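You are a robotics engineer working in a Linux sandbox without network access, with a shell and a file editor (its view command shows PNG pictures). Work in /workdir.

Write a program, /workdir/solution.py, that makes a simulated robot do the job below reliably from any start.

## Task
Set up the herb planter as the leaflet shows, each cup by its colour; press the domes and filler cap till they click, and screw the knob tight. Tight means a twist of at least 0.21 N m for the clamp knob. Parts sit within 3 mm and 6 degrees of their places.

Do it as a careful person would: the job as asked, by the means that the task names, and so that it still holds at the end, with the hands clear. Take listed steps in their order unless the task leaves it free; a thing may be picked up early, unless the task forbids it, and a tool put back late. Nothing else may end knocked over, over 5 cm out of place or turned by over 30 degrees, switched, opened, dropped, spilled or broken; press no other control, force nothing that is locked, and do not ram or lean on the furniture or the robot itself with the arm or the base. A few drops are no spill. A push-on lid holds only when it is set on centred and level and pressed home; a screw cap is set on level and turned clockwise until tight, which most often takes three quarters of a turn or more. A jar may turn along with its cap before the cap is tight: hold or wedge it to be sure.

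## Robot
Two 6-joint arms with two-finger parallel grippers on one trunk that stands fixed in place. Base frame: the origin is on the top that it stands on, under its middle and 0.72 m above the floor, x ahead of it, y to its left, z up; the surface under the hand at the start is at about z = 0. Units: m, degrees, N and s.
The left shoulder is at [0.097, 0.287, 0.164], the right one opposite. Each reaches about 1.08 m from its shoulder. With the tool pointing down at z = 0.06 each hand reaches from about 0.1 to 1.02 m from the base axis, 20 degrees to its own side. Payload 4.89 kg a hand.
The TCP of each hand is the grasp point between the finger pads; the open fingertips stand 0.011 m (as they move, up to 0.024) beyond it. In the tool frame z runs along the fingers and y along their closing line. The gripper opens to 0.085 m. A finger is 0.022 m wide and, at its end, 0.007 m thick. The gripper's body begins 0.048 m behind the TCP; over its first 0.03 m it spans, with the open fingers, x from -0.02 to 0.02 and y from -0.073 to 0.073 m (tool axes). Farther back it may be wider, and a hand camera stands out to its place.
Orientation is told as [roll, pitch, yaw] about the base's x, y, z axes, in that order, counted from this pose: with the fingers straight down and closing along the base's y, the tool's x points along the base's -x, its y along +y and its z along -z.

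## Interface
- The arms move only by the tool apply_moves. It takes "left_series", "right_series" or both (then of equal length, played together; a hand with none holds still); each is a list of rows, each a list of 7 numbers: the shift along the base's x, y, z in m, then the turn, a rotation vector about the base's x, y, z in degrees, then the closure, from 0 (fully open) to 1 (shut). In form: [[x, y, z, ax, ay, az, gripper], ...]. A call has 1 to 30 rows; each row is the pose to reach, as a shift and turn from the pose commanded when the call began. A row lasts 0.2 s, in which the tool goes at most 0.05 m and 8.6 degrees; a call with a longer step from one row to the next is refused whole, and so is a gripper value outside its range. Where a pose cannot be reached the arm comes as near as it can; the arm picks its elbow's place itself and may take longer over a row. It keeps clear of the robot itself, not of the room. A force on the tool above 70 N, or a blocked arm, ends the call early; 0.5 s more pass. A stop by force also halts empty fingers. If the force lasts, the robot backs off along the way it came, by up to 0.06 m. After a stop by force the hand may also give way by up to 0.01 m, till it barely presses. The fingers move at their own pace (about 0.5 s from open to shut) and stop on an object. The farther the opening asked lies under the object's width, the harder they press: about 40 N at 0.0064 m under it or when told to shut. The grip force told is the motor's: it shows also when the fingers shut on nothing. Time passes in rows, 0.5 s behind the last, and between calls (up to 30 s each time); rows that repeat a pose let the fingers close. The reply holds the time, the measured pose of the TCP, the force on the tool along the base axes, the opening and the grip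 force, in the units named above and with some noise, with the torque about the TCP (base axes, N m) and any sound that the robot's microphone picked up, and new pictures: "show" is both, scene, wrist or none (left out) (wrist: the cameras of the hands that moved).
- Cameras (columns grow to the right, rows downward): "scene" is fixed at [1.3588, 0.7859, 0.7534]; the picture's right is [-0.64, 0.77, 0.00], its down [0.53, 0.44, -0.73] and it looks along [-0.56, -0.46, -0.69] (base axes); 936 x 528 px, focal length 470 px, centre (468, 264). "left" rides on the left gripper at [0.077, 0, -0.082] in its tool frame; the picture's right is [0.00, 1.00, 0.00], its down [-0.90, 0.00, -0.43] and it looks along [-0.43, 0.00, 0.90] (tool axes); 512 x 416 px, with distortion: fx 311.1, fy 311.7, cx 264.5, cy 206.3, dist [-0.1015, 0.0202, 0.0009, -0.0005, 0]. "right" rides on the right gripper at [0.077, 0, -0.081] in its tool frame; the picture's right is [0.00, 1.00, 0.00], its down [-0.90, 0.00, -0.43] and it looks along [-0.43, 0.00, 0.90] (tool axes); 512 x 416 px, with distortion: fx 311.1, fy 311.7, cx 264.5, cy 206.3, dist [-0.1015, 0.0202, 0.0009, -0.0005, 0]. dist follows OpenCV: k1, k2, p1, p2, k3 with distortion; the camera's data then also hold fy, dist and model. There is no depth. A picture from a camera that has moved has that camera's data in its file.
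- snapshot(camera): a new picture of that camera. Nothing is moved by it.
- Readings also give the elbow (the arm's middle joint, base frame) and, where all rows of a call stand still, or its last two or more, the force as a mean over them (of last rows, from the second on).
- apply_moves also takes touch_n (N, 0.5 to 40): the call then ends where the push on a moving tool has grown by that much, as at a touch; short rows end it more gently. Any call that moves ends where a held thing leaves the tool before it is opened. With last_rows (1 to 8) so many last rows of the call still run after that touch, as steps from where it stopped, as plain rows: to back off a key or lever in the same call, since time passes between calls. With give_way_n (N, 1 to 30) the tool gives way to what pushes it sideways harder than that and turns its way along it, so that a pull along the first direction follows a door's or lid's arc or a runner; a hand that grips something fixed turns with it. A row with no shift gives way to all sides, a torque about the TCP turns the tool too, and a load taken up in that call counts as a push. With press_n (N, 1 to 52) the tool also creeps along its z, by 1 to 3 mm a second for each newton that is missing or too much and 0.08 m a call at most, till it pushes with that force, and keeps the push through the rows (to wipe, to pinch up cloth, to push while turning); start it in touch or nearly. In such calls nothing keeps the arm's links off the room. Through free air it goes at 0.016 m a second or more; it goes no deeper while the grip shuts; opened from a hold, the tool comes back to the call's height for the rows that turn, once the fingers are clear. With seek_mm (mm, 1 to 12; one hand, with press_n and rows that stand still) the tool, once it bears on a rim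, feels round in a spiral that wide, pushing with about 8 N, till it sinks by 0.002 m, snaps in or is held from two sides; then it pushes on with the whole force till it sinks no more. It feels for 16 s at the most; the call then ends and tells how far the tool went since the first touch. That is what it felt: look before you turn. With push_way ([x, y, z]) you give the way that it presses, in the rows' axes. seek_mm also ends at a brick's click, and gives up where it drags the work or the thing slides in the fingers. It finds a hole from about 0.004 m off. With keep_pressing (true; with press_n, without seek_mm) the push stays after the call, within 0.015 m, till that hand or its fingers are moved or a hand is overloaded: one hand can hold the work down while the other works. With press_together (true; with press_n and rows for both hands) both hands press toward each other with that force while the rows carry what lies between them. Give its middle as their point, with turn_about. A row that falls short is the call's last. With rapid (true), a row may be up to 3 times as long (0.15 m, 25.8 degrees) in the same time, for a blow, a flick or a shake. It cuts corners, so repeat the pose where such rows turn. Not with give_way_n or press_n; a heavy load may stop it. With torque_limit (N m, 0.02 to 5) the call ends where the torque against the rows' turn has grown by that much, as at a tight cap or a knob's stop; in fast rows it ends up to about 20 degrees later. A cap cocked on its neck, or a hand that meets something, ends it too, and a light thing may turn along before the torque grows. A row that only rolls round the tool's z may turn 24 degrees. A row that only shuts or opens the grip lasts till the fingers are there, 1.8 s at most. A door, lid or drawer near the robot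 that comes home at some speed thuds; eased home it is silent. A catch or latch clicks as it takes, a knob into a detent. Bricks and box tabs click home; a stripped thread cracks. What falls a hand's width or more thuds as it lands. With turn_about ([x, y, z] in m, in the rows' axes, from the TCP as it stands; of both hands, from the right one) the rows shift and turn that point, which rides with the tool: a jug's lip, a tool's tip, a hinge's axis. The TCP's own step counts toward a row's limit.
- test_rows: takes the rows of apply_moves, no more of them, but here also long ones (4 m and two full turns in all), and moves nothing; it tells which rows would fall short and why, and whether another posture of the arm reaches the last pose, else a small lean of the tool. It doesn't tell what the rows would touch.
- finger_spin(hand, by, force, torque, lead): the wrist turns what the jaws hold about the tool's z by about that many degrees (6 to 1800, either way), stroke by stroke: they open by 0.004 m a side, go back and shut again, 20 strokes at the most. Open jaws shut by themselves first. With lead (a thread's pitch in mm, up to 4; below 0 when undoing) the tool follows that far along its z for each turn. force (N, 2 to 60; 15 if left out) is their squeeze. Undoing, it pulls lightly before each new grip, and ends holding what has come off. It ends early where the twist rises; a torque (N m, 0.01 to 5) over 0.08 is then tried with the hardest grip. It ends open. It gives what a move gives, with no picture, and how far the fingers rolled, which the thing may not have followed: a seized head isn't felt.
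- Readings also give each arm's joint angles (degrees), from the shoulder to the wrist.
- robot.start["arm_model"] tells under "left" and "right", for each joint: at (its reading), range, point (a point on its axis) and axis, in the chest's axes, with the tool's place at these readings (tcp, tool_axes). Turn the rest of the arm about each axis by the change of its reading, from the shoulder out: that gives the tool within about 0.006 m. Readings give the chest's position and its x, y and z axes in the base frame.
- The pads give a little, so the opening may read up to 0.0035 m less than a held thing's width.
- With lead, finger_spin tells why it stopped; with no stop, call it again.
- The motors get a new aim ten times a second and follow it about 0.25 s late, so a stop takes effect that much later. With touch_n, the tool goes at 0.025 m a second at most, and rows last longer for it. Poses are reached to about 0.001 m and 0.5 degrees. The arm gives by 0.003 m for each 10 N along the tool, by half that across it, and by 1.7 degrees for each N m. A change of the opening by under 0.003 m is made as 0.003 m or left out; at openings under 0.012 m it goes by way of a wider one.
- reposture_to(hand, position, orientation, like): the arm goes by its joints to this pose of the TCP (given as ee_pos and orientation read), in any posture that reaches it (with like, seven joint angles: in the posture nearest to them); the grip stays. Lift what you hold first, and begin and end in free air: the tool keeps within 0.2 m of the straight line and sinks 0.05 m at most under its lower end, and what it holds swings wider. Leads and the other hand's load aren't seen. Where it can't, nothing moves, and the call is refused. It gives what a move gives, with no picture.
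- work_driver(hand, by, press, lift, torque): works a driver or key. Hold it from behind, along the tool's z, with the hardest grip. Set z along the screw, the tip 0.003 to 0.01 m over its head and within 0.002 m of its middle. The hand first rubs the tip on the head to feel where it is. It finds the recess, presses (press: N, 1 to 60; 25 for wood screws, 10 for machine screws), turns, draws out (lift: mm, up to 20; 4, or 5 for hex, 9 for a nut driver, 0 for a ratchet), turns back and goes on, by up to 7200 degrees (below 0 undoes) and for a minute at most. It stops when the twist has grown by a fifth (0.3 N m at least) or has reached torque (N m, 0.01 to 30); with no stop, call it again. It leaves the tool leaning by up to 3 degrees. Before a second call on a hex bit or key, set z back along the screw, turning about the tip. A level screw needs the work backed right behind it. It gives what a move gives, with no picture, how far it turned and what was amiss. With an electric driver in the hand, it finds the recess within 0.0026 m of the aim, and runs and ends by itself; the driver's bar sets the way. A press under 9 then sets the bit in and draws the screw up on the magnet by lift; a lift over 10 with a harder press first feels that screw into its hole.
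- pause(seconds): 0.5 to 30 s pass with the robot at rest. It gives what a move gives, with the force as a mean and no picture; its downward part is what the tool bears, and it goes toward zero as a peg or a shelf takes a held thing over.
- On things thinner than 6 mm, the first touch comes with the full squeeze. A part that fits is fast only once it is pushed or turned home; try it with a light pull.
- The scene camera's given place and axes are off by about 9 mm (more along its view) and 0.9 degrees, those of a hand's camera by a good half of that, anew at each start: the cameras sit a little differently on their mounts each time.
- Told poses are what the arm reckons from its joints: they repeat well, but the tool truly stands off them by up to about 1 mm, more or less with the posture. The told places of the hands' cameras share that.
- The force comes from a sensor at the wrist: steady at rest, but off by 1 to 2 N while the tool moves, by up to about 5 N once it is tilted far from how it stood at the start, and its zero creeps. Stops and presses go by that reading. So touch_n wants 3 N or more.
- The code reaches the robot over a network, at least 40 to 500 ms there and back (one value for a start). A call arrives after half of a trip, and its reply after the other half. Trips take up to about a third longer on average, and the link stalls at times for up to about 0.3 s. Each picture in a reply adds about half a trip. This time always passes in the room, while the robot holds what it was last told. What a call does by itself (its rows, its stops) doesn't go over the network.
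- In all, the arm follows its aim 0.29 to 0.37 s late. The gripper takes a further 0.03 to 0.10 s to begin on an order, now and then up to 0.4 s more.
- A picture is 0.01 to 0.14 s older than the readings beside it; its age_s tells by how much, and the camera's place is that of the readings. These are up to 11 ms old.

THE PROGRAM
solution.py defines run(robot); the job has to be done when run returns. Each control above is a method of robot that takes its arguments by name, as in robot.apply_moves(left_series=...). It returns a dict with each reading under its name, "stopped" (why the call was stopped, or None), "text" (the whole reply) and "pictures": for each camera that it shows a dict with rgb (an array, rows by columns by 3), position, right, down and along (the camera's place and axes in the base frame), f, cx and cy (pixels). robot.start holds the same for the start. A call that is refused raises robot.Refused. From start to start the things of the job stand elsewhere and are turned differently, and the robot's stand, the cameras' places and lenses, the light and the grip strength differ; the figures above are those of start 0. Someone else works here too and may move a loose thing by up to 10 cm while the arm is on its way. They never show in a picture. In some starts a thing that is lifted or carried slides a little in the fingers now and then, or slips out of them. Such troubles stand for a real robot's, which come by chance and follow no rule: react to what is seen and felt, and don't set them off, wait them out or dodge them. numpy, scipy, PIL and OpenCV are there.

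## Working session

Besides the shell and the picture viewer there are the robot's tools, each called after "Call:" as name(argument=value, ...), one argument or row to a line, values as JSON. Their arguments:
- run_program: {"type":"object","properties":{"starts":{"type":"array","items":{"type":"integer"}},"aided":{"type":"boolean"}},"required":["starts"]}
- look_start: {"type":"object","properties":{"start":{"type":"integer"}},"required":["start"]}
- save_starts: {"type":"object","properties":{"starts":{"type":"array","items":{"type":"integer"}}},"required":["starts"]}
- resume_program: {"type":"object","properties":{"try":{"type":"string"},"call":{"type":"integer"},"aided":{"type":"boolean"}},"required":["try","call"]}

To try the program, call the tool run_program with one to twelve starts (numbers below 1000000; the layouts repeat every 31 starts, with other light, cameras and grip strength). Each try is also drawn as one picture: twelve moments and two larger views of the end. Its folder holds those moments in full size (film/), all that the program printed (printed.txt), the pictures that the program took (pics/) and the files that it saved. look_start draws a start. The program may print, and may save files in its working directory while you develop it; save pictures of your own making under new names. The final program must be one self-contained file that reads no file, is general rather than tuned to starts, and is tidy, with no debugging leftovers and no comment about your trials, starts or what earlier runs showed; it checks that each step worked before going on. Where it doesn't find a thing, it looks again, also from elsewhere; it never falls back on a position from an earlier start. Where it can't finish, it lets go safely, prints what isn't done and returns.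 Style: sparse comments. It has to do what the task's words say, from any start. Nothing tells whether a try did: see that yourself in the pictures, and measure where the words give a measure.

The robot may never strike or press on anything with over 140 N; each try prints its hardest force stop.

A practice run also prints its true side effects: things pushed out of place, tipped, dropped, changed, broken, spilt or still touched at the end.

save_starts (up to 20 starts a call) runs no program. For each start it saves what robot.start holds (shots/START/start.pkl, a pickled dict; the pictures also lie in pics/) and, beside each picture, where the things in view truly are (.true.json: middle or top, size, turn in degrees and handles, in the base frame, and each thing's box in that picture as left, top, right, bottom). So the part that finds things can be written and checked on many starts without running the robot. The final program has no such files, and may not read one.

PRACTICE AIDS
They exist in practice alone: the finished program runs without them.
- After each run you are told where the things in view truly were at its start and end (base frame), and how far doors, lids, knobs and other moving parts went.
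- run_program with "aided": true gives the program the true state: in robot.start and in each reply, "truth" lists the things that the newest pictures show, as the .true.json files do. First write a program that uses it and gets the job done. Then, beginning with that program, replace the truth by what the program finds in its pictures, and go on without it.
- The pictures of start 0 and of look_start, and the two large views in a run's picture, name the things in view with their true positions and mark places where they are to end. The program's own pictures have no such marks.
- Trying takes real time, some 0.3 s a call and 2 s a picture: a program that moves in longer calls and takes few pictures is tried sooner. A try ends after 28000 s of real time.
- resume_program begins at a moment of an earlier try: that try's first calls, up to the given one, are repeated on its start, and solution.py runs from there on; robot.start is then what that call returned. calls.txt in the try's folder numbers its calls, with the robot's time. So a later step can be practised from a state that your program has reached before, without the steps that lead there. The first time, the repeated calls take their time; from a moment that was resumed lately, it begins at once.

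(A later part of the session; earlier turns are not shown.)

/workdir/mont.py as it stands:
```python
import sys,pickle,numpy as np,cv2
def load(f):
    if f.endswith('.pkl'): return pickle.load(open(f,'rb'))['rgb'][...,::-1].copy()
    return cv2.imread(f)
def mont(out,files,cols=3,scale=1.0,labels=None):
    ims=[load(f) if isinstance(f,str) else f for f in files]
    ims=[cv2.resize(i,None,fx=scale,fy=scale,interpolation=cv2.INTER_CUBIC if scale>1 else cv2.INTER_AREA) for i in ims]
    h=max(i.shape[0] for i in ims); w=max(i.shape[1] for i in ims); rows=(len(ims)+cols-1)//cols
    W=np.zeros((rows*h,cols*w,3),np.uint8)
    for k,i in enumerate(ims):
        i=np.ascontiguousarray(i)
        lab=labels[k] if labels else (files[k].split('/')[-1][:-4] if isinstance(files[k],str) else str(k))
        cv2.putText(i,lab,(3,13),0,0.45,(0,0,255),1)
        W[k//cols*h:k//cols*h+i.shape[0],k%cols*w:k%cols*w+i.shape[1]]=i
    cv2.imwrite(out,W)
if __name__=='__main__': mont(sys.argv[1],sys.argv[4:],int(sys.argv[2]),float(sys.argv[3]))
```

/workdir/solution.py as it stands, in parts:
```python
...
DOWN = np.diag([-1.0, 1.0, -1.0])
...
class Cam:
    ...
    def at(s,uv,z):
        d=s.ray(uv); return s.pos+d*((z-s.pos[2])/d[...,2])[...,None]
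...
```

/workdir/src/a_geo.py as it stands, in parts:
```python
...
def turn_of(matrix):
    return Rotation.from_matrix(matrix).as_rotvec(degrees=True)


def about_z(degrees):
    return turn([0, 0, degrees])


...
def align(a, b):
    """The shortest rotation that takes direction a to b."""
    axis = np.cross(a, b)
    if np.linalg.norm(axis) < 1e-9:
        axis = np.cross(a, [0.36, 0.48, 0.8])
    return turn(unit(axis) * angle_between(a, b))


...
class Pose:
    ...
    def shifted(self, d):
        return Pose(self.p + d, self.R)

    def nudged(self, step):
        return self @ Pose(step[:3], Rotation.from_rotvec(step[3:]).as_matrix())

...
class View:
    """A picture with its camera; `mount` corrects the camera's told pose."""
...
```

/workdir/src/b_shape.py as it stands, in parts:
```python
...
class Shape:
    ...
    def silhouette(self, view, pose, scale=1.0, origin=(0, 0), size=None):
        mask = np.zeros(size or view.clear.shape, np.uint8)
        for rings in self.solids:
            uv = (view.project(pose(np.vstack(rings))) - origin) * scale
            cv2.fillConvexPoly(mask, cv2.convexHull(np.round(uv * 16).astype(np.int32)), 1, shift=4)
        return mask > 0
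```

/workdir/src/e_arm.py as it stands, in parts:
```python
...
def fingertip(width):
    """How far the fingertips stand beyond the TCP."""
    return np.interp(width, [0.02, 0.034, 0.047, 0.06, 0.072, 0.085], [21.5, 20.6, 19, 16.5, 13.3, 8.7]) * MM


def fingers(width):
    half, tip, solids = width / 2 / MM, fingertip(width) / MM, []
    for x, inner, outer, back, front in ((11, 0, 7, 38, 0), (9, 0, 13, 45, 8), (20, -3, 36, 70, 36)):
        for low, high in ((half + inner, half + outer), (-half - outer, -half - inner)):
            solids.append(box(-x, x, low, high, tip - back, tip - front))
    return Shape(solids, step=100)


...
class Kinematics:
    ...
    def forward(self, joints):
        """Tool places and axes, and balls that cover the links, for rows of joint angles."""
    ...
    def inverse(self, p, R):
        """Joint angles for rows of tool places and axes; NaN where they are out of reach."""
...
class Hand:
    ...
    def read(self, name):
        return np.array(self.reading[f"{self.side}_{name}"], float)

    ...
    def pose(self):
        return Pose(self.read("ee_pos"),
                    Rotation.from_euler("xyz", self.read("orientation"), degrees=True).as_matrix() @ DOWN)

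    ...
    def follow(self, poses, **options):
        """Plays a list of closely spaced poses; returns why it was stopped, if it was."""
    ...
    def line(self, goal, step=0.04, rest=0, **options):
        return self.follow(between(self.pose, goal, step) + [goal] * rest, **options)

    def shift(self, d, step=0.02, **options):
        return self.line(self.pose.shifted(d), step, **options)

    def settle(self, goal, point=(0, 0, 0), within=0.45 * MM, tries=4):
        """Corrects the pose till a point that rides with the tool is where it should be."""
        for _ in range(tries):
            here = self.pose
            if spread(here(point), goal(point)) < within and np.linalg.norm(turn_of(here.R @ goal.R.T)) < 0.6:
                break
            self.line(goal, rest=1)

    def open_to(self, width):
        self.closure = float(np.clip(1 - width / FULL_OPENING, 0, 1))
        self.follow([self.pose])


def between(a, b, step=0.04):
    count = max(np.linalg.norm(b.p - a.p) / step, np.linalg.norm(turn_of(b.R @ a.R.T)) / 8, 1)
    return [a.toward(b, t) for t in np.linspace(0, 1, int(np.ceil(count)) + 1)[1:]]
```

```bash
cd /workdir; cat > expbase.py <<'E'
import pickle,time
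np.set_printoptions(precision=4,suppress=True,linewidth=160)
MOUNT=Pose().nudged(np.array([.00357,-.0039,.0065,*np.radians([.27,.015,-.09])]))
def vertical(p,yaw): return Pose(p,about_z(yaw)@DOWN)
class Ex:
    def __init__(s,robot):
        s.robot=robot; s.h=Hand(robot,'left'); s.n=0
        s.h.closure=0.0
        print('FILE',__import__('os').getcwd(),__import__('os').path.exists('/workdir/dev.py'))
    def say(s,tag):
        r=s.h.reading; extra=[l for l in r['text'].split('\n') if not l.startswith(('left','right','chest','time_s'))]
        print(tag,s.h.pose.p,'F',s.h.read('force'),'M',s.h.read('moment'),'w',s.h.width,s.h.read('gripper_force'),r['stopped'],extra,'t',r['time_s'])
    def snap(s,name):
        p=s.robot.snapshot(camera='left')['pictures']['left']; s.n+=1
        pickle.dump(dict(p,ee=s.h.pose.p,R=s.h.pose.R,w=s.h.width),open(name+'.pkl','wb'))
        v=View(p,MOUNT); m=fingers(s.h.width).silhouette(v,s.h.pose)
        v.clear=(~ndimage.binary_dilation(m,iterations=2)).astype(np.float32); v.clear[[0,-1]]=0; v.clear[:,[0,-1]]=0
        return v
    def travel(s,goal,z=.2):
        a=s.h.pose; z=max(z,goal.p[2]); up=Pose([*a.p[:2],max(z,a.p[2])],a.R); over=Pose([*goal.p[:2],z],goal.R)
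        q0,q1=s.h.arm.inverse(up.p,up.R)[0],s.h.arm.inverse(over.p,over.R)[0]
        n=int(max(np.abs(q1-q0).max()/4,np.linalg.norm(over.p-up.p)/.035))+2
        p,R,_,_=s.h.arm.forward(np.linspace(q0,q1,n))
        s.h.follow(between(a,up)+[Pose(*x) for x in zip(p,R)][1:]+between(over,goal)+[goal]); 
        if s.h.reading['stopped']: s.say('TRAVEL')
    def look(s,name,t,yaw,dist=.2,z=.2):
        R=about_z(yaw)@DOWN; p=np.array(t)-R@(CAMERA.p+CAMERA.axis*dist)
        s.travel(Pose(p,R),z); return s.snap(name)
    def pick(s,name,shape,guess,yaw,w,tipz,slack=[4,4,0,0,0,0],off=(0,0),follow_yaw=None,z=.2,dist=.2,margin=.016):
        s.h.closure=0
        v=s.look(name+'_look',guess(shape.middle),yaw,dist,z)
        P,sc=fit([v],shape,guess,slack); print(name,'fit',P.p,round(P.yaw,2),round(sc,2))
        if follow_yaw is not None: yaw=P.yaw+follow_yaw
        g=vertical(P([*off,tipz+fingertip(w)]),yaw)
        s.h.closure=1-(w+margin)/FULL_OPENING
        s.travel(g.shifted(Z*.05),0); s.h.line(g,.02,rest=1); s.h.settle(g); s.say(name+' at')
        s.h.open_to(0); s.say(name+' shut'); held=s.h.pose.inv@P; f0=s.h.read('force')
        s.h.shift(Z*.06,rest=3); print(name,'weight',s.h.read('force')-f0,s.h.read('moment'))
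        return held
    def inhand(s,name,shape,held):
        v=s.snap(name+'_held'); T=s.h.pose
        P,sc=fit([v],shape,T@held,[2,.7,2,1,3,1],axes=T.R,pivot=T.p+T.R@[0,0,.012],reaches=(6,4,3,2,2)); h2=T.inv@P
        print(name,'inhand shift',(h2.p-held.p)*1000,turn_of(h2.R@held.R.T).round(2),round(sc,2)); return h2
    def over(s,name,shape,held,goal,clear,yaw=None,z=.2,refit=True):
        def tool(held,dz):
            if yaw is None: return goal.shifted(Z*dz)@held.inv
            T=vertical([0,0,0],yaw); R=align(T.R@held.axis,goal.axis)@T.R
            return Pose(goal.p+Z*dz-R@held.p,R)
        s.travel(tool(held,clear+.01),z)
        h2=s.inhand(name,shape,held)
        if refit: held=h2
        s.h.line(tool(held,clear),rest=1); s.h.settle(tool(held,clear),held.p)
        print(name,'aim err',((s.h.pose@held).p-goal.p)*1000)
        return held,tool(held,-.004)
    def down(s,name,held,T,goal,n=5):
        s.h.line(T,.004,touch_n=n); s.say(name+' touch'); print('   left',((s.h.pose@held).p-goal.p)*1000)
    def release(s,w,margin=.012):
        s.h.open_to(w+margin); s.h.shift(Z*.05); s.say('released')
E
cat > build.sh <<'E'
#!/bin/bash
cd /workdir; cat src/*.py "$@" > solution.py
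E
chmod +x build.sh; cat > exp1.py <<'E'
def run(robot):
    e=Ex(robot); h=e.h; r=Hand(robot,'right')
    r.shift(Z*.08,.04); r.line(vertical([.3,-.4,.4],0))
    e.travel(vertical([.6,.35,.33],0),.36)
    T=Pose([.505,.3198,0],about_z(40.16))
    h.closure=1; e.travel(vertical([.62,.25,.04],0)); h.shift(-Z*.03,.003,touch_n=3); e.say('table shut'); h.shift(Z*.1)
    held=e.pick('pump',PUMP,Pose([.67,.465,.008],about_z(-168)),-78,.044,.019,[4,4,0,0,0,3],follow_yaw=90)
    G=T@at(*PUMP_SEAT)@Pose(R=about_z(180))
    held,low=e.over('pump',PUMP,held,G,.016); e.down('pump',held,low,G); e.release(.044); h.shift(Z*.05); e.snap('pump_done')
    e.travel(vertical([.4,.2,.3],-40),.3)
    held=e.pick('deck',DECK,Pose([.204,.095,.008],about_z(-130.5)),-40,.012,.008,[4,4,0,0,0,3],follow_yaw=90,z=.3,dist=.3)
    G=T@at(0,0,DECK_SEAT)
    held,low=e.over('deck',DECK,held,G,.012,z=.3); e.down('deck',held,low.shifted(-Z*.005),G); e.release(.012)
    h.open_to(.085)
    vs=[e.look('deck_done%d'%k,G.p,y,.27) for k,y in enumerate((130,-50))]
    D,sc=fit(vs,DECK,G,[3,3,3,1,1,2]); print('deck',(T.inv@D).p*1000,turn_of((T.inv@D).R),sc)
    for c,p in [('yellow',[.72,.387,.008]),('blue',[.77,.477,.008])]:
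        held=e.pick(c,CUP,Pose(p),45,.044,.042)
        G=D@at(*CUP_HOLES[c],4-40.3)
        held,low=e.over(c,CUP,held,G,.044,yaw=T.yaw-90); e.down(c,held,low,G); e.release(.044)
    for c,p in [('yellow',[.824,.423,.008]),('blue',[.644,.143,0])]:
        held=e.pick('pel'+c,PELLET,Pose(p),45,.0255,.052)
        G=D@at(*CUP_HOLES[c],4-40.3+3)
        held,low=e.over('pel'+c,PELLET,held,G,.058,yaw=T.yaw-90,z=.24); e.down('pel'+c,held,low,G); e.release(.026); h.open_to(.085)
    vs=[e.look('pel_done%d'%k,G.p+Z*.05,y,.19) for k,y in enumerate((130,-50))]
    for c,p in [('yellow',[.6685,.207,0]),('blue',[.701,.309,0])]:
        held=e.pick('dome'+c,DOME,Pose(p),-45 if c=='blue' else 0,.043,.006,slack=[9,9,0,0,0,0])
        G=D@at(*CUP_HOLES[c],4-40.3+49.5)
        held,low=e.over('dome'+c,DOME,held,G,.022,yaw=T.yaw-90,refit=False); e.down('dome'+c,held,low,G)
        for k in range(6):
            h.line(h.pose,press_n=8+6*k,rest=3); e.say('  press'); print('   left',((h.pose@held).p-G.p)*1000)
            if 'click' in h.reading['text']: break
        e.release(.043); h.open_to(.085); e.snap('dome_done'+c)
E
./build.sh expbase.py exp1.py
```

```text
(no output)
```

Call:
run_program(
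  starts=[26],
)

```text
start 26: the program ran to its end; ended at 339 s after 163 calls; force stops 2, the hardest at 104 N; side effects: none; picture: runs/007_start26/film.png
truly, at the start (base frame, m): planter tank middle [0.494, 0.333, 0.04], turned 40.0 degrees; water pump middle [0.67, 0.464, 0.037], turned -168.0 degrees; planter deck middle [0.204, 0.096, 0.023], turned -131.0 degrees; purple pod cup middle [0.817, 0.524, 0.036], turned 45.0 degrees; seed pellet middle [0.644, 0.143, 0.031], turned 96.0 degrees; yellow pod cup middle [0.72, 0.387, 0.036], turned 37.0 degrees; seed pellet middle [0.824, 0.423, 0.039], turned 45.0 degrees; orange pod cup middle [0.825, 0.696, 0.028], turned 138.0 degrees; seed pellet middle [0.871, 0.47, 0.039], turned 45.0 degrees; blue pod cup middle [0.77, 0.477, 0.036], turned 45.0 degrees; seed pellet middle [0.806, 0.253, 0.031], turned 12.0 degrees; level stick middle [0.738, 0.263, 0.007], turned 47.0 degrees; lamp post middle [0.415, 0.098, 0.108], turned 52.0 degrees; grow lamp middle [0.384, -0.015, 0.017], turned 52.0 degrees; clear dome middle [0.668, 0.206, 0.018], turned 34.0 degrees; clear dome middle [0.559, 0.525, 0.018], turned -103.0 degrees
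truly, at the end (base frame, m): planter tank middle [0.517, 0.367, 0.04], turned 38.0 degrees; water pump middle [0.662, 0.471, 0.037], turned -166.0 degrees; planter deck middle [0.507, 0.318, 0.095], turned 40.0 degrees; purple pod cup middle [0.822, 0.525, 0.036], turned 44.0 degrees; seed pellet middle [0.443, 0.302, 0.102], turned -36.0 degrees; yellow pod cup middle [0.595, 0.351, 0.073], turned -57.0 degrees; seed pellet middle [0.595, 0.35, 0.08], turned -51.0 degrees; orange pod cup middle [0.825, 0.696, 0.028], turned 138.0 degrees; seed pellet middle [0.875, 0.47, 0.039], turned 44.0 degrees; blue pod cup middle [0.437, 0.298, 0.102], turned -57.0 degrees; seed pellet middle [0.806, 0.253, 0.031], turned 12.0 degrees; level stick middle [0.738, 0.263, 0.007], turned 47.0 degrees; lamp post middle [0.415, 0.098, 0.108], turned 52.0 degrees; grow lamp middle [0.384, -0.015, 0.017], turned 52.0 degrees; clear dome middle [0.595, 0.351, 0.112], turned -12.0 degrees; clear dome middle [0.559, 0.525, 0.018], turned -103.0 degrees
9 0.3511 0.1156] F [-4.8 -1.4 37.1] M [-0.22  0.33 -0.03] w 0.0425 39.6 None ['stops so far: 1, the hardest at 104 N'] t 295.2
   left [ 2.003  -0.1629 -4.2316]
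released [0.5941 0.3512 0.1488] F [ 0.5  0.3 -0.1] M [-0.04  0.06 -0.02] w 0.0558 0.1 None ['stops so far: 1, the hardest at 104 N'] t 298.8
domeblue fit [ 0.7017  0.3125 -0.    ] -0.0 0.4
domeblue at [0.7016 0.3124 0.0263] F [-0.3 -0.1  0.2] M [ 0.01 -0.07  0.02] w 0.0592 0.0 None ['stops so far: 1, the hardest at 104 N'] t 307.5
domeblue shut [0.7019 0.3123 0.0271] F [-0.6 -0.2  2.5] M [ 0.06 -0.05  0.02] w 0.0394 38.9 None ['stops so far: 1, the hardest at 104 N'] t 309.4
domeblue weight [ 1.2  0.2 -3. ] [ 0.01  0.07 -0.03]
domeblue inhand shift [-0.1564  0.0308 -0.0542] [-0.01 -0.1   0.  ] 0.51
domeblue aim err [ 1.1887 -0.8662 28.8256]
domeblue touch [0.4196 0.2847 0.1503] F [0.2 0.4 4. ] M [-0.07  0.02 -0.03] w 0.0428 39.5 stopped in row 3 (left hand): the force on the tool changed by as much as was asked; the commanded pose now lies on the row's line, as far along as the tool got ['stops so far: 2, the hardest at 104 N', "stopped in row 3 (left hand): the force on the tool changed by as much as was asked; the commanded pose now lies on the row's line, as far along as the tool got"] t 323.6
   left [ 1.2884 -0.9663 29.3256]
  press [0.419  0.285  0.1502] F [-0.9  0.1  9.2] M [-0.03  0.08 -0.03] w 0.0428 39.5 None ['stops so far: 2, the hardest at 104 N'] t 325.2
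   left [ 0.6884 -0.6663 29.2256]
  press [0.4192 0.2854 0.1501] F [-0.4 -1.8 12.1] M [-0.07  0.08 -0.05] w 0.0428 39.9 None ['stops so far: 2, the hardest at 104 N'] t 327.1
   left [ 0.8161 -0.3273 29.1254]
  press [0.4194 0.285  0.15  ] F [-1.1  0.9 19.9] M [-0.02  0.09 -0.02] w 0.0428 39.8 None ['stops so far: 2, the hardest at 104 N'] t 328.8
   left [ 1.0522 -0.6968 29.0254]
  press [0.4195 0.285  0.1498] F [-3.1  0.7 27.9] M [-0.07  0.14 -0.03] w 0.0428 39.9 None ['stops so far: 2, the hardest at 104 N'] t 330.4
   left [ 1.1161 -0.7273 28.8254]
  press [0.4199 0.2854 0.1497] F [-2.8 -1.7 32.8] M [-0.2   0.22 -0.03] w 0.0428 39.6 None ['stops so far: 2, the hardest at 104 N'] t 332.1
   left [ 1.5049 -0.4606 28.7251]
  press [0.4199 0.2853 0.1497] F [-2.7 -1.4 37.4] M [-0.16  0.1  -0.03] w 0.0428 39.8 None ['stops so far: 2, the hardest at 104 N'] t 333.8
   left [ 1.6382 -0.5718 28.7247]
released [0.4184 0.2858 0.1857] F [-0.1  0.   0.1] M [ 0.   -0.03 -0.03] w 0.0551 0.1 None ['stops so far: 2, the hardest at 104 N'] t 337.4
```

```bash
cd /workdir; cat $(ls -d runs/* | tail -1)/printed.txt | cut -c1-260
```

```text
FILE /workdir/runs/007_start26 True
table shut [0.6203 0.2504 0.0243] F [0.5 0.1 1.1] M [ 0.    0.05 -0.02] w 0.0 26.7 stopped in row 7 (left hand): the force on the tool changed by as much as was asked; the commanded pose now lies on the row's line, as far along as the tool got ["stopped in row
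pump fit [0.6697 0.465  0.008 ] -167.52 0.71
pump at [0.6699 0.4652 0.0539] F [ 0.5 -0.2 39.9] M [-0.51  1.16  0.  ] w 0.068 13.6 None ['stops so far: 1, the hardest at 104 N'] t 31.3
pump shut [0.6699 0.4652 0.0539] F [ 0.5  0.1 40.2] M [-0.55  1.15 -0.02] w 0.068 13.7 None ['stops so far: 1, the hardest at 104 N'] t 37.2
pump weight [ -0.6  -0.4 -40.2] [ 0.04 -0.03 -0.01]
pump inhand shift [-0.1428  0.0517  0.0168] [-0.   -0.17  0.02] 0.24
pump aim err [-0.0827  0.0388 16.4831]
pump touch [0.4727 0.3159 0.047 ] F [0.4 0.7 0.2] M [-0.06  0.   -0.03] w 0.0 30.3 stopped in row 6 (left hand): the force on the tool changed by as much as was asked; the commanded pose now lies on the row's line, as far along as the tool got ['stops so far: 
   left [ 0.5199  0.3965 -2.918 ]
released [0.4719 0.316  0.0971] F [-0.2  0.  -0.3] M [ 0.   -0.06 -0.02] w 0.0558 0.0 None ['stops so far: 1, the hardest at 104 N'] t 53.2
deck fit [0.2043 0.0954 0.008 ] -130.48 0.86
deck at [0.2044 0.0954 0.0373] F [0.  0.1 0.3] M [-0.01 -0.02 -0.03] w 0.0279 0.1 None ['stops so far: 1, the hardest at 104 N'] t 67.6
deck shut [0.2045 0.0954 0.0375] F [ 0.6 -0.1  0.7] M [-0.04  0.08 -0.02] w 0.0119 39.8 None ['stops so far: 1, the hardest at 104 N'] t 68.9
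deck weight [-0.8  0.2 -2.5] [-0.01 -0.05 -0.02]
deck inhand shift [-0.1381 -0.0277 -0.0082] [ 0.06 -0.87 -0.07] 0.59
deck aim err [ 0.2304  0.2812 12.4104]
deck touch [0.5053 0.3193 0.1097] F [0.4 0.  0.3] M [ 0.02  0.04 -0.02] w 0.0119 39.9 stopped in row 4 (left hand): the force on the tool changed by as much as was asked; the commanded pose now lies on the row's line, as far along as the tool got ['stops so fa
   left [ 0.5598 -0.71    6.2096]
released [0.5041 0.3193 0.1594] F [ 0.   0.1 -0.6] M [-0.02 -0.04 -0.02] w 0.0245 0.1 None ['stops so far: 1, the hardest at 104 N'] t 89.8
deck [-0.0193 -1.6037 80.752 ] [-0.0348 -0.0387  0.2563] 0.7911408868984101
yellow fit [0.7203 0.3884 0.008 ] -0.0 0.47
yellow at [0.72   0.3881 0.0691] F [ 0.3 -0.2  0. ] M [ 0.03  0.02 -0.02] w 0.0598 0.0 None ['stops so far: 1, the hardest at 104 N'] t 117.6
yellow shut [0.7201 0.3881 0.0692] F [ 0.3 -0.1  0.3] M [ 0.02  0.04 -0.01] w 0.0435 39.9 None ['stops so far: 1, the hardest at 104 N'] t 119.5
yellow weight [-0.1  0.3 -0.7] [-0.01  0.01 -0.01]
yellow inhand shift [-0.5173 -0.3205  0.0245] [ 0.16 -0.7   0.  ] 0.32
yellow aim err [ 0.0271 -0.3748 44.1388]
yellow touch [0.5932 0.352  0.1076] F [0.4 0.6 0.6] M [ 0.    0.08 -0.03] w 0.0432 39.3 stopped in row 13 (left hand): the force on the tool changed by as much as was asked; the commanded pose now lies on the row's line, as far along as the tool got ['stops so
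   left [-0.6546  0.6562  1.8389]
released [0.5938 0.3514 0.1575] F [ 0.1  0.1 -0.6] M [-0.03  0.   -0.03] w 0.0564 0.1 None ['stops so far: 1, the hardest at 104 N'] t 136.1
blue fit [0.7709 0.4776 0.008 ] -0.0 0.47
blue at [0.7712 0.4778 0.0698] F [-0.1  0.3  0.2] M [-0.03 -0.06 -0.02] w 0.0605 0.0 None ['stops so far: 1, the hardest at 104 N'] t 146.2
blue shut [0.7711 0.4777 0.07  ] F [0.4 0.1 0.2] M [ 0.    0.03 -0.02] w 0.0439 39.7 None ['stops so far: 1, the hardest at 104 N'] t 148.2
blue weight [-0.2 -0.2 -0.8] [ 0.03  0.02 -0.04]
blue inhand shift [-0.4655  0.0115  0.1878] [-0.01 -1.12  0.  ] 0.29
blue aim err [-0.2185  0.1095 43.9506]
blue touch [0.419  0.285  0.1416] F [0.1 0.1 0.2] M [-0.02 -0.04 -0.04] w 0.0432 36.9 stopped in row 4 (left hand): the force on the tool changed by as much as was asked; the commanded pose now lies on the row's line, as far along as the tool got ['stops so fa
   left [ 0.1815  0.2095 35.0506]
released [0.4186 0.2851 0.1921] F [ 0.1  0.3 -0.5] M [-0.02  0.   -0.04] w 0.0561 0.0 None ['stops so far: 1, the hardest at 104 N'] t 163.2
pelyellow fit [0.8266 0.4251 0.008 ] 0.0 0.57
pelyellow at [0.8265 0.4252 0.0816] F [-0.3 -0.1  0.3] M [ 0.01 -0.07 -0.01] w 0.0415 0.1 None ['stops so far: 1, the hardest at 104 N'] t 172.9
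pelyellow shut [0.8264 0.4251 0.0817] F [0.3 0.3 0.3] M [-0.03  0.01 -0.02] w 0.0255 39.7 None ['stops so far: 1, the hardest at 104 N'] t 174.8
pelyellow weight [ 0.  -0.3 -0.8] [ 0.01  0.01 -0.01]
pelyellow inhand shift [-0.144   0.1403 -0.0293] [ 0.01 -0.01  0.01] 0.63
pelyellow aim err [ 0.2329  0.0658 57.6984]
pelyellow touch [0.5945 0.3516 0.1251] F [0.5 0.1 1.2] M [-0.02  0.02 -0.01] w 0.0255 40.1 stopped in row 16 (left hand): the force on the tool changed by as much as was asked; the commanded pose now lies on the row's line, as far along as the tool got ['stops
   left [1.2916 0.3004 3.9006]
released [0.5935 0.3514 0.1751] F [ 0.2 -0.5 -0.3] M [ 0.06 -0.02 -0.03] w 0.0381 0.0 None ['stops so far: 1, the hardest at 104 N'] t 195.8
pelblue fit [ 0.6435  0.1432 -0.    ] -0.0 0.7
pelblue at [0.6436 0.1438 0.0727] F [-0.2 -0.1  0. ] M [ 0.01 -0.07 -0.03] w 0.0422 0.1 None ['stops so far: 1, the hardest at 104 N'] t 214.5
pelblue shut [0.6436 0.1437 0.0727] F [ 0.   0.4 -0.2] M [-0.04 -0.02 -0.02] w 0.0252 39.6 None ['stops so far: 1, the hardest at 104 N'] t 215.8
pelblue weight [ 0.3 -0.6 -0.4] [ 0.02  0.01 -0.01]
pelblue inhand shift [ 0.4906  0.3507 -0.1085] [-0.11  0.47 -0.  ] 0.52
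pelblue aim err [-0.2557  0.2162 57.3308]
pelblue touch [0.4183 0.2857 0.1602] F [ 0.5 -0.1  1.1] M [0.   0.03 0.  ] w 0.0252 40.5 stopped in row 7 (left hand): the force on the tool changed by as much as was asked; the commanded pose now lies on the row's line, as far along as the tool got ['stops so
   left [ 0.1443 -0.3838 40.2308]
released [0.4181 0.2857 0.2102] F [ 0.4 -0.2 -0.3] M [ 0.02  0.05 -0.03] w 0.0377 0.0 None ['stops so far: 1, the hardest at 104 N'] t 235.2
domeyellow fit [0.6686 0.207  0.    ] 0.0 0.68
domeyellow at [0.6689 0.207  0.0253] F [-0.3 -0.1  0.4] M [-0.01 -0.07 -0.02] w 0.0585 0.0 None ['stops so far: 1, the hardest at 104 N'] t 269.4
domeyellow shut [0.6688 0.2071 0.0258] F [ 0.2 -0.1  0.6] M [ 0.   -0.01 -0.02] w 0.0394 37.6 None ['stops so far: 1, the hardest at 104 N'] t 271.3
domeyellow weight [ 0.2  0.1 -0.9] [ 0.02  0.04 -0.03]
domeyellow inhand shift [ 0.054   0.0191 -0.0413] [-0.02  0.04 -0.  ] 0.53
domeyellow aim err [ 0.3021  0.0554 22.1727]
domeyellow touch [0.5942 0.3512 0.1264] F [ 0.2 -0.1  1.1] M [ 0.04 -0.03  0.  ] w 0.0428 40.4 stopped in row 6 (left hand): the force on the tool changed by as much as was asked; the commanded pose now lies on the row's line, as far along as the tool got ['st
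   left [0.1979 0.2025 6.5705]
  press [0.5943 0.3512 0.1263] F [-1.7  0.1  7.8] M [-0.06  0.04 -0.04] w 0.0428 40.1 None ['stops so far: 1, the hardest at 104 N'] t 286.7
   left [0.2872 0.0761 6.4696]
  press [0.5946 0.351  0.1246] F [-3.2  0.6 10.7] M [-0.14  0.05 -0.06] w 0.0428 40.2 None ['stops so far: 1, the hardest at 104 N'] t 288.4
   left [ 0.6161 -0.1584  4.7692]
  press [0.5947 0.3517 0.1197] F [-1.3  0.5 16.4] M [-0.02  0.22 -0.05] w 0.0428 39.6 None ['stops so far: 1, the hardest at 104 N'] t 290.1
   left [ 0.6634  0.6735 -0.1294]
  press [0.5954 0.3508 0.1172] F [-1.5 -1.9 23.5] M [-0.13  0.22 -0.09] w 0.0428 39.8 None ['heard: snap', 'stops so far: 1, the hardest at 104 N'] t 291.8
   left [ 1.445  -0.3933 -2.6311]
  press [0.5957 0.3509 0.1157] F [-3.7 -2.  32.4] M [-0.17  0.31 -0.06] w 0.0428 39.9 None ['stops so far: 1, the hardest at 104 N'] t 293.5
   left [ 1.7687 -0.3918 -4.1313]
  press [0.5959 0.3511 0.1156] F [-4.8 -1.4 37.1] M [-0.22  0.33 -0.03] w 0.0425 39.6 None ['stops so far: 1, the hardest at 104 N'] t 295.2
   left [ 2.003  -0.1629 -4.2316]
released [0.5941 0.3512 0.1488] F [ 0.5  0.3 -0.1] M [-0.04  0.06 -0.02] w 0.0558 0.1 None ['stops so far: 1, the hardest at 104 N'] t 298.8
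domeblue fit [ 0.7017  0.3125 -0.    ] -0.0 0.4
domeblue at [0.7016 0.3124 0.0263] F [-0.3 -0.1  0.2] M [ 0.01 -0.07  0.02] w 0.0592 0.0 None ['stops so far: 1, the hardest at 104 N'] t 307.5
domeblue shut [0.7019 0.3123 0.0271] F [-0.6 -0.2  2.5] M [ 0.06 -0.05  0.02] w 0.0394 38.9 None ['stops so far: 1, the hardest at 104 N'] t 309.4
domeblue weight [ 1.2  0.2 -3. ] [ 0.01  0.07 -0.03]
domeblue inhand shift [-0.1564  0.0308 -0.0542] [-0.01 -0.1   0.  ] 0.51
domeblue aim err [ 1.1887 -0.8662 28.8256]
domeblue touch [0.4196 0.2847 0.1503] F [0.2 0.4 4. ] M [-0.07  0.02 -0.03] w 0.0428 39.5 stopped in row 3 (left hand): the force on the tool changed by as much as was asked; the commanded pose now lies on the row's line, as far along as the tool got ['stops s
   left [ 1.2884 -0.9663 29.3256]
  press [0.419  0.285  0.1502] F [-0.9  0.1  9.2] M [-0.03  0.08 -0.03] w 0.0428 39.5 None ['stops so far: 2, the hardest at 104 N'] t 325.2
   left [ 0.6884 -0.6663 29.2256]
  press [0.4192 0.2854 0.1501] F [-0.4 -1.8 12.1] M [-0.07  0.08 -0.05] w 0.0428 39.9 None ['stops so far: 2, the hardest at 104 N'] t 327.1
   left [ 0.8161 -0.3273 29.1254]
  press [0.4194 0.285  0.15  ] F [-1.1  0.9 19.9] M [-0.02  0.09 -0.02] w 0.0428 39.8 None ['stops so far: 2, the hardest at 104 N'] t 328.8
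   left [ 1.0522 -0.6968 29.0254]
  press [0.4195 0.285  0.1498] F [-3.1  0.7 27.9] M [-0.07  0.14 -0.03] w 0.0428 39.9 None ['stops so far: 2, the hardest at 104 N'] t 330.4
   left [ 1.1161 -0.7273 28.8254]
  press [0.4199 0.2854 0.1497] F [-2.8 -1.7 32.8] M [-0.2   0.22 -0.03] w 0.0428 39.6 None ['stops so far: 2, the hardest at 104 N'] t 332.1
   left [ 1.5049 -0.4606 28.7251]
  press [0.4199 0.2853 0.1497] F [-2.7 -1.4 37.4] M [-0.16  0.1  -0.03] w 0.0428 39.8 None ['stops so far: 2, the hardest at 104 N'] t 333.8
   left [ 1.6382 -0.5718 28.7247]
released [0.4184 0.2858 0.1857] F [-0.1  0.   0.1] M [ 0.   -0.03 -0.03] w 0.0551 0.1 None ['stops so far: 2, the hardest at 104 N'] t 337.4
```

```bash
cd /workdir; ls; ls src runs; wc -l src/*.py *.py
```

```text
005_start26_cal.npy
ba.py
base.py
build.sh
dev.py
dims1.py
dims2.py
exp1.py
expbase.py
mont.py
mot.py
pics
runs
shots
solution.py
src
start0
t1.py
v
runs:
003_start0
004_start0
005_start26
006_start26
007_start26

src:
a_geo.py
b_shape.py
c_parts.py
d_fit.py
e_arm.py
  145 src/a_geo.py
  101 src/b_shape.py
   37 src/c_parts.py
  104 src/d_fit.py
  164 src/e_arm.py
   32 ba.py
   27 base.py
   61 dev.py
   37 dims1.py
   28 dims2.py
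   33 exp1.py
   58 expbase.py
   16 mont.py
   35 mot.py
  642 solution.py
   29 t1.py
 1549 total
```

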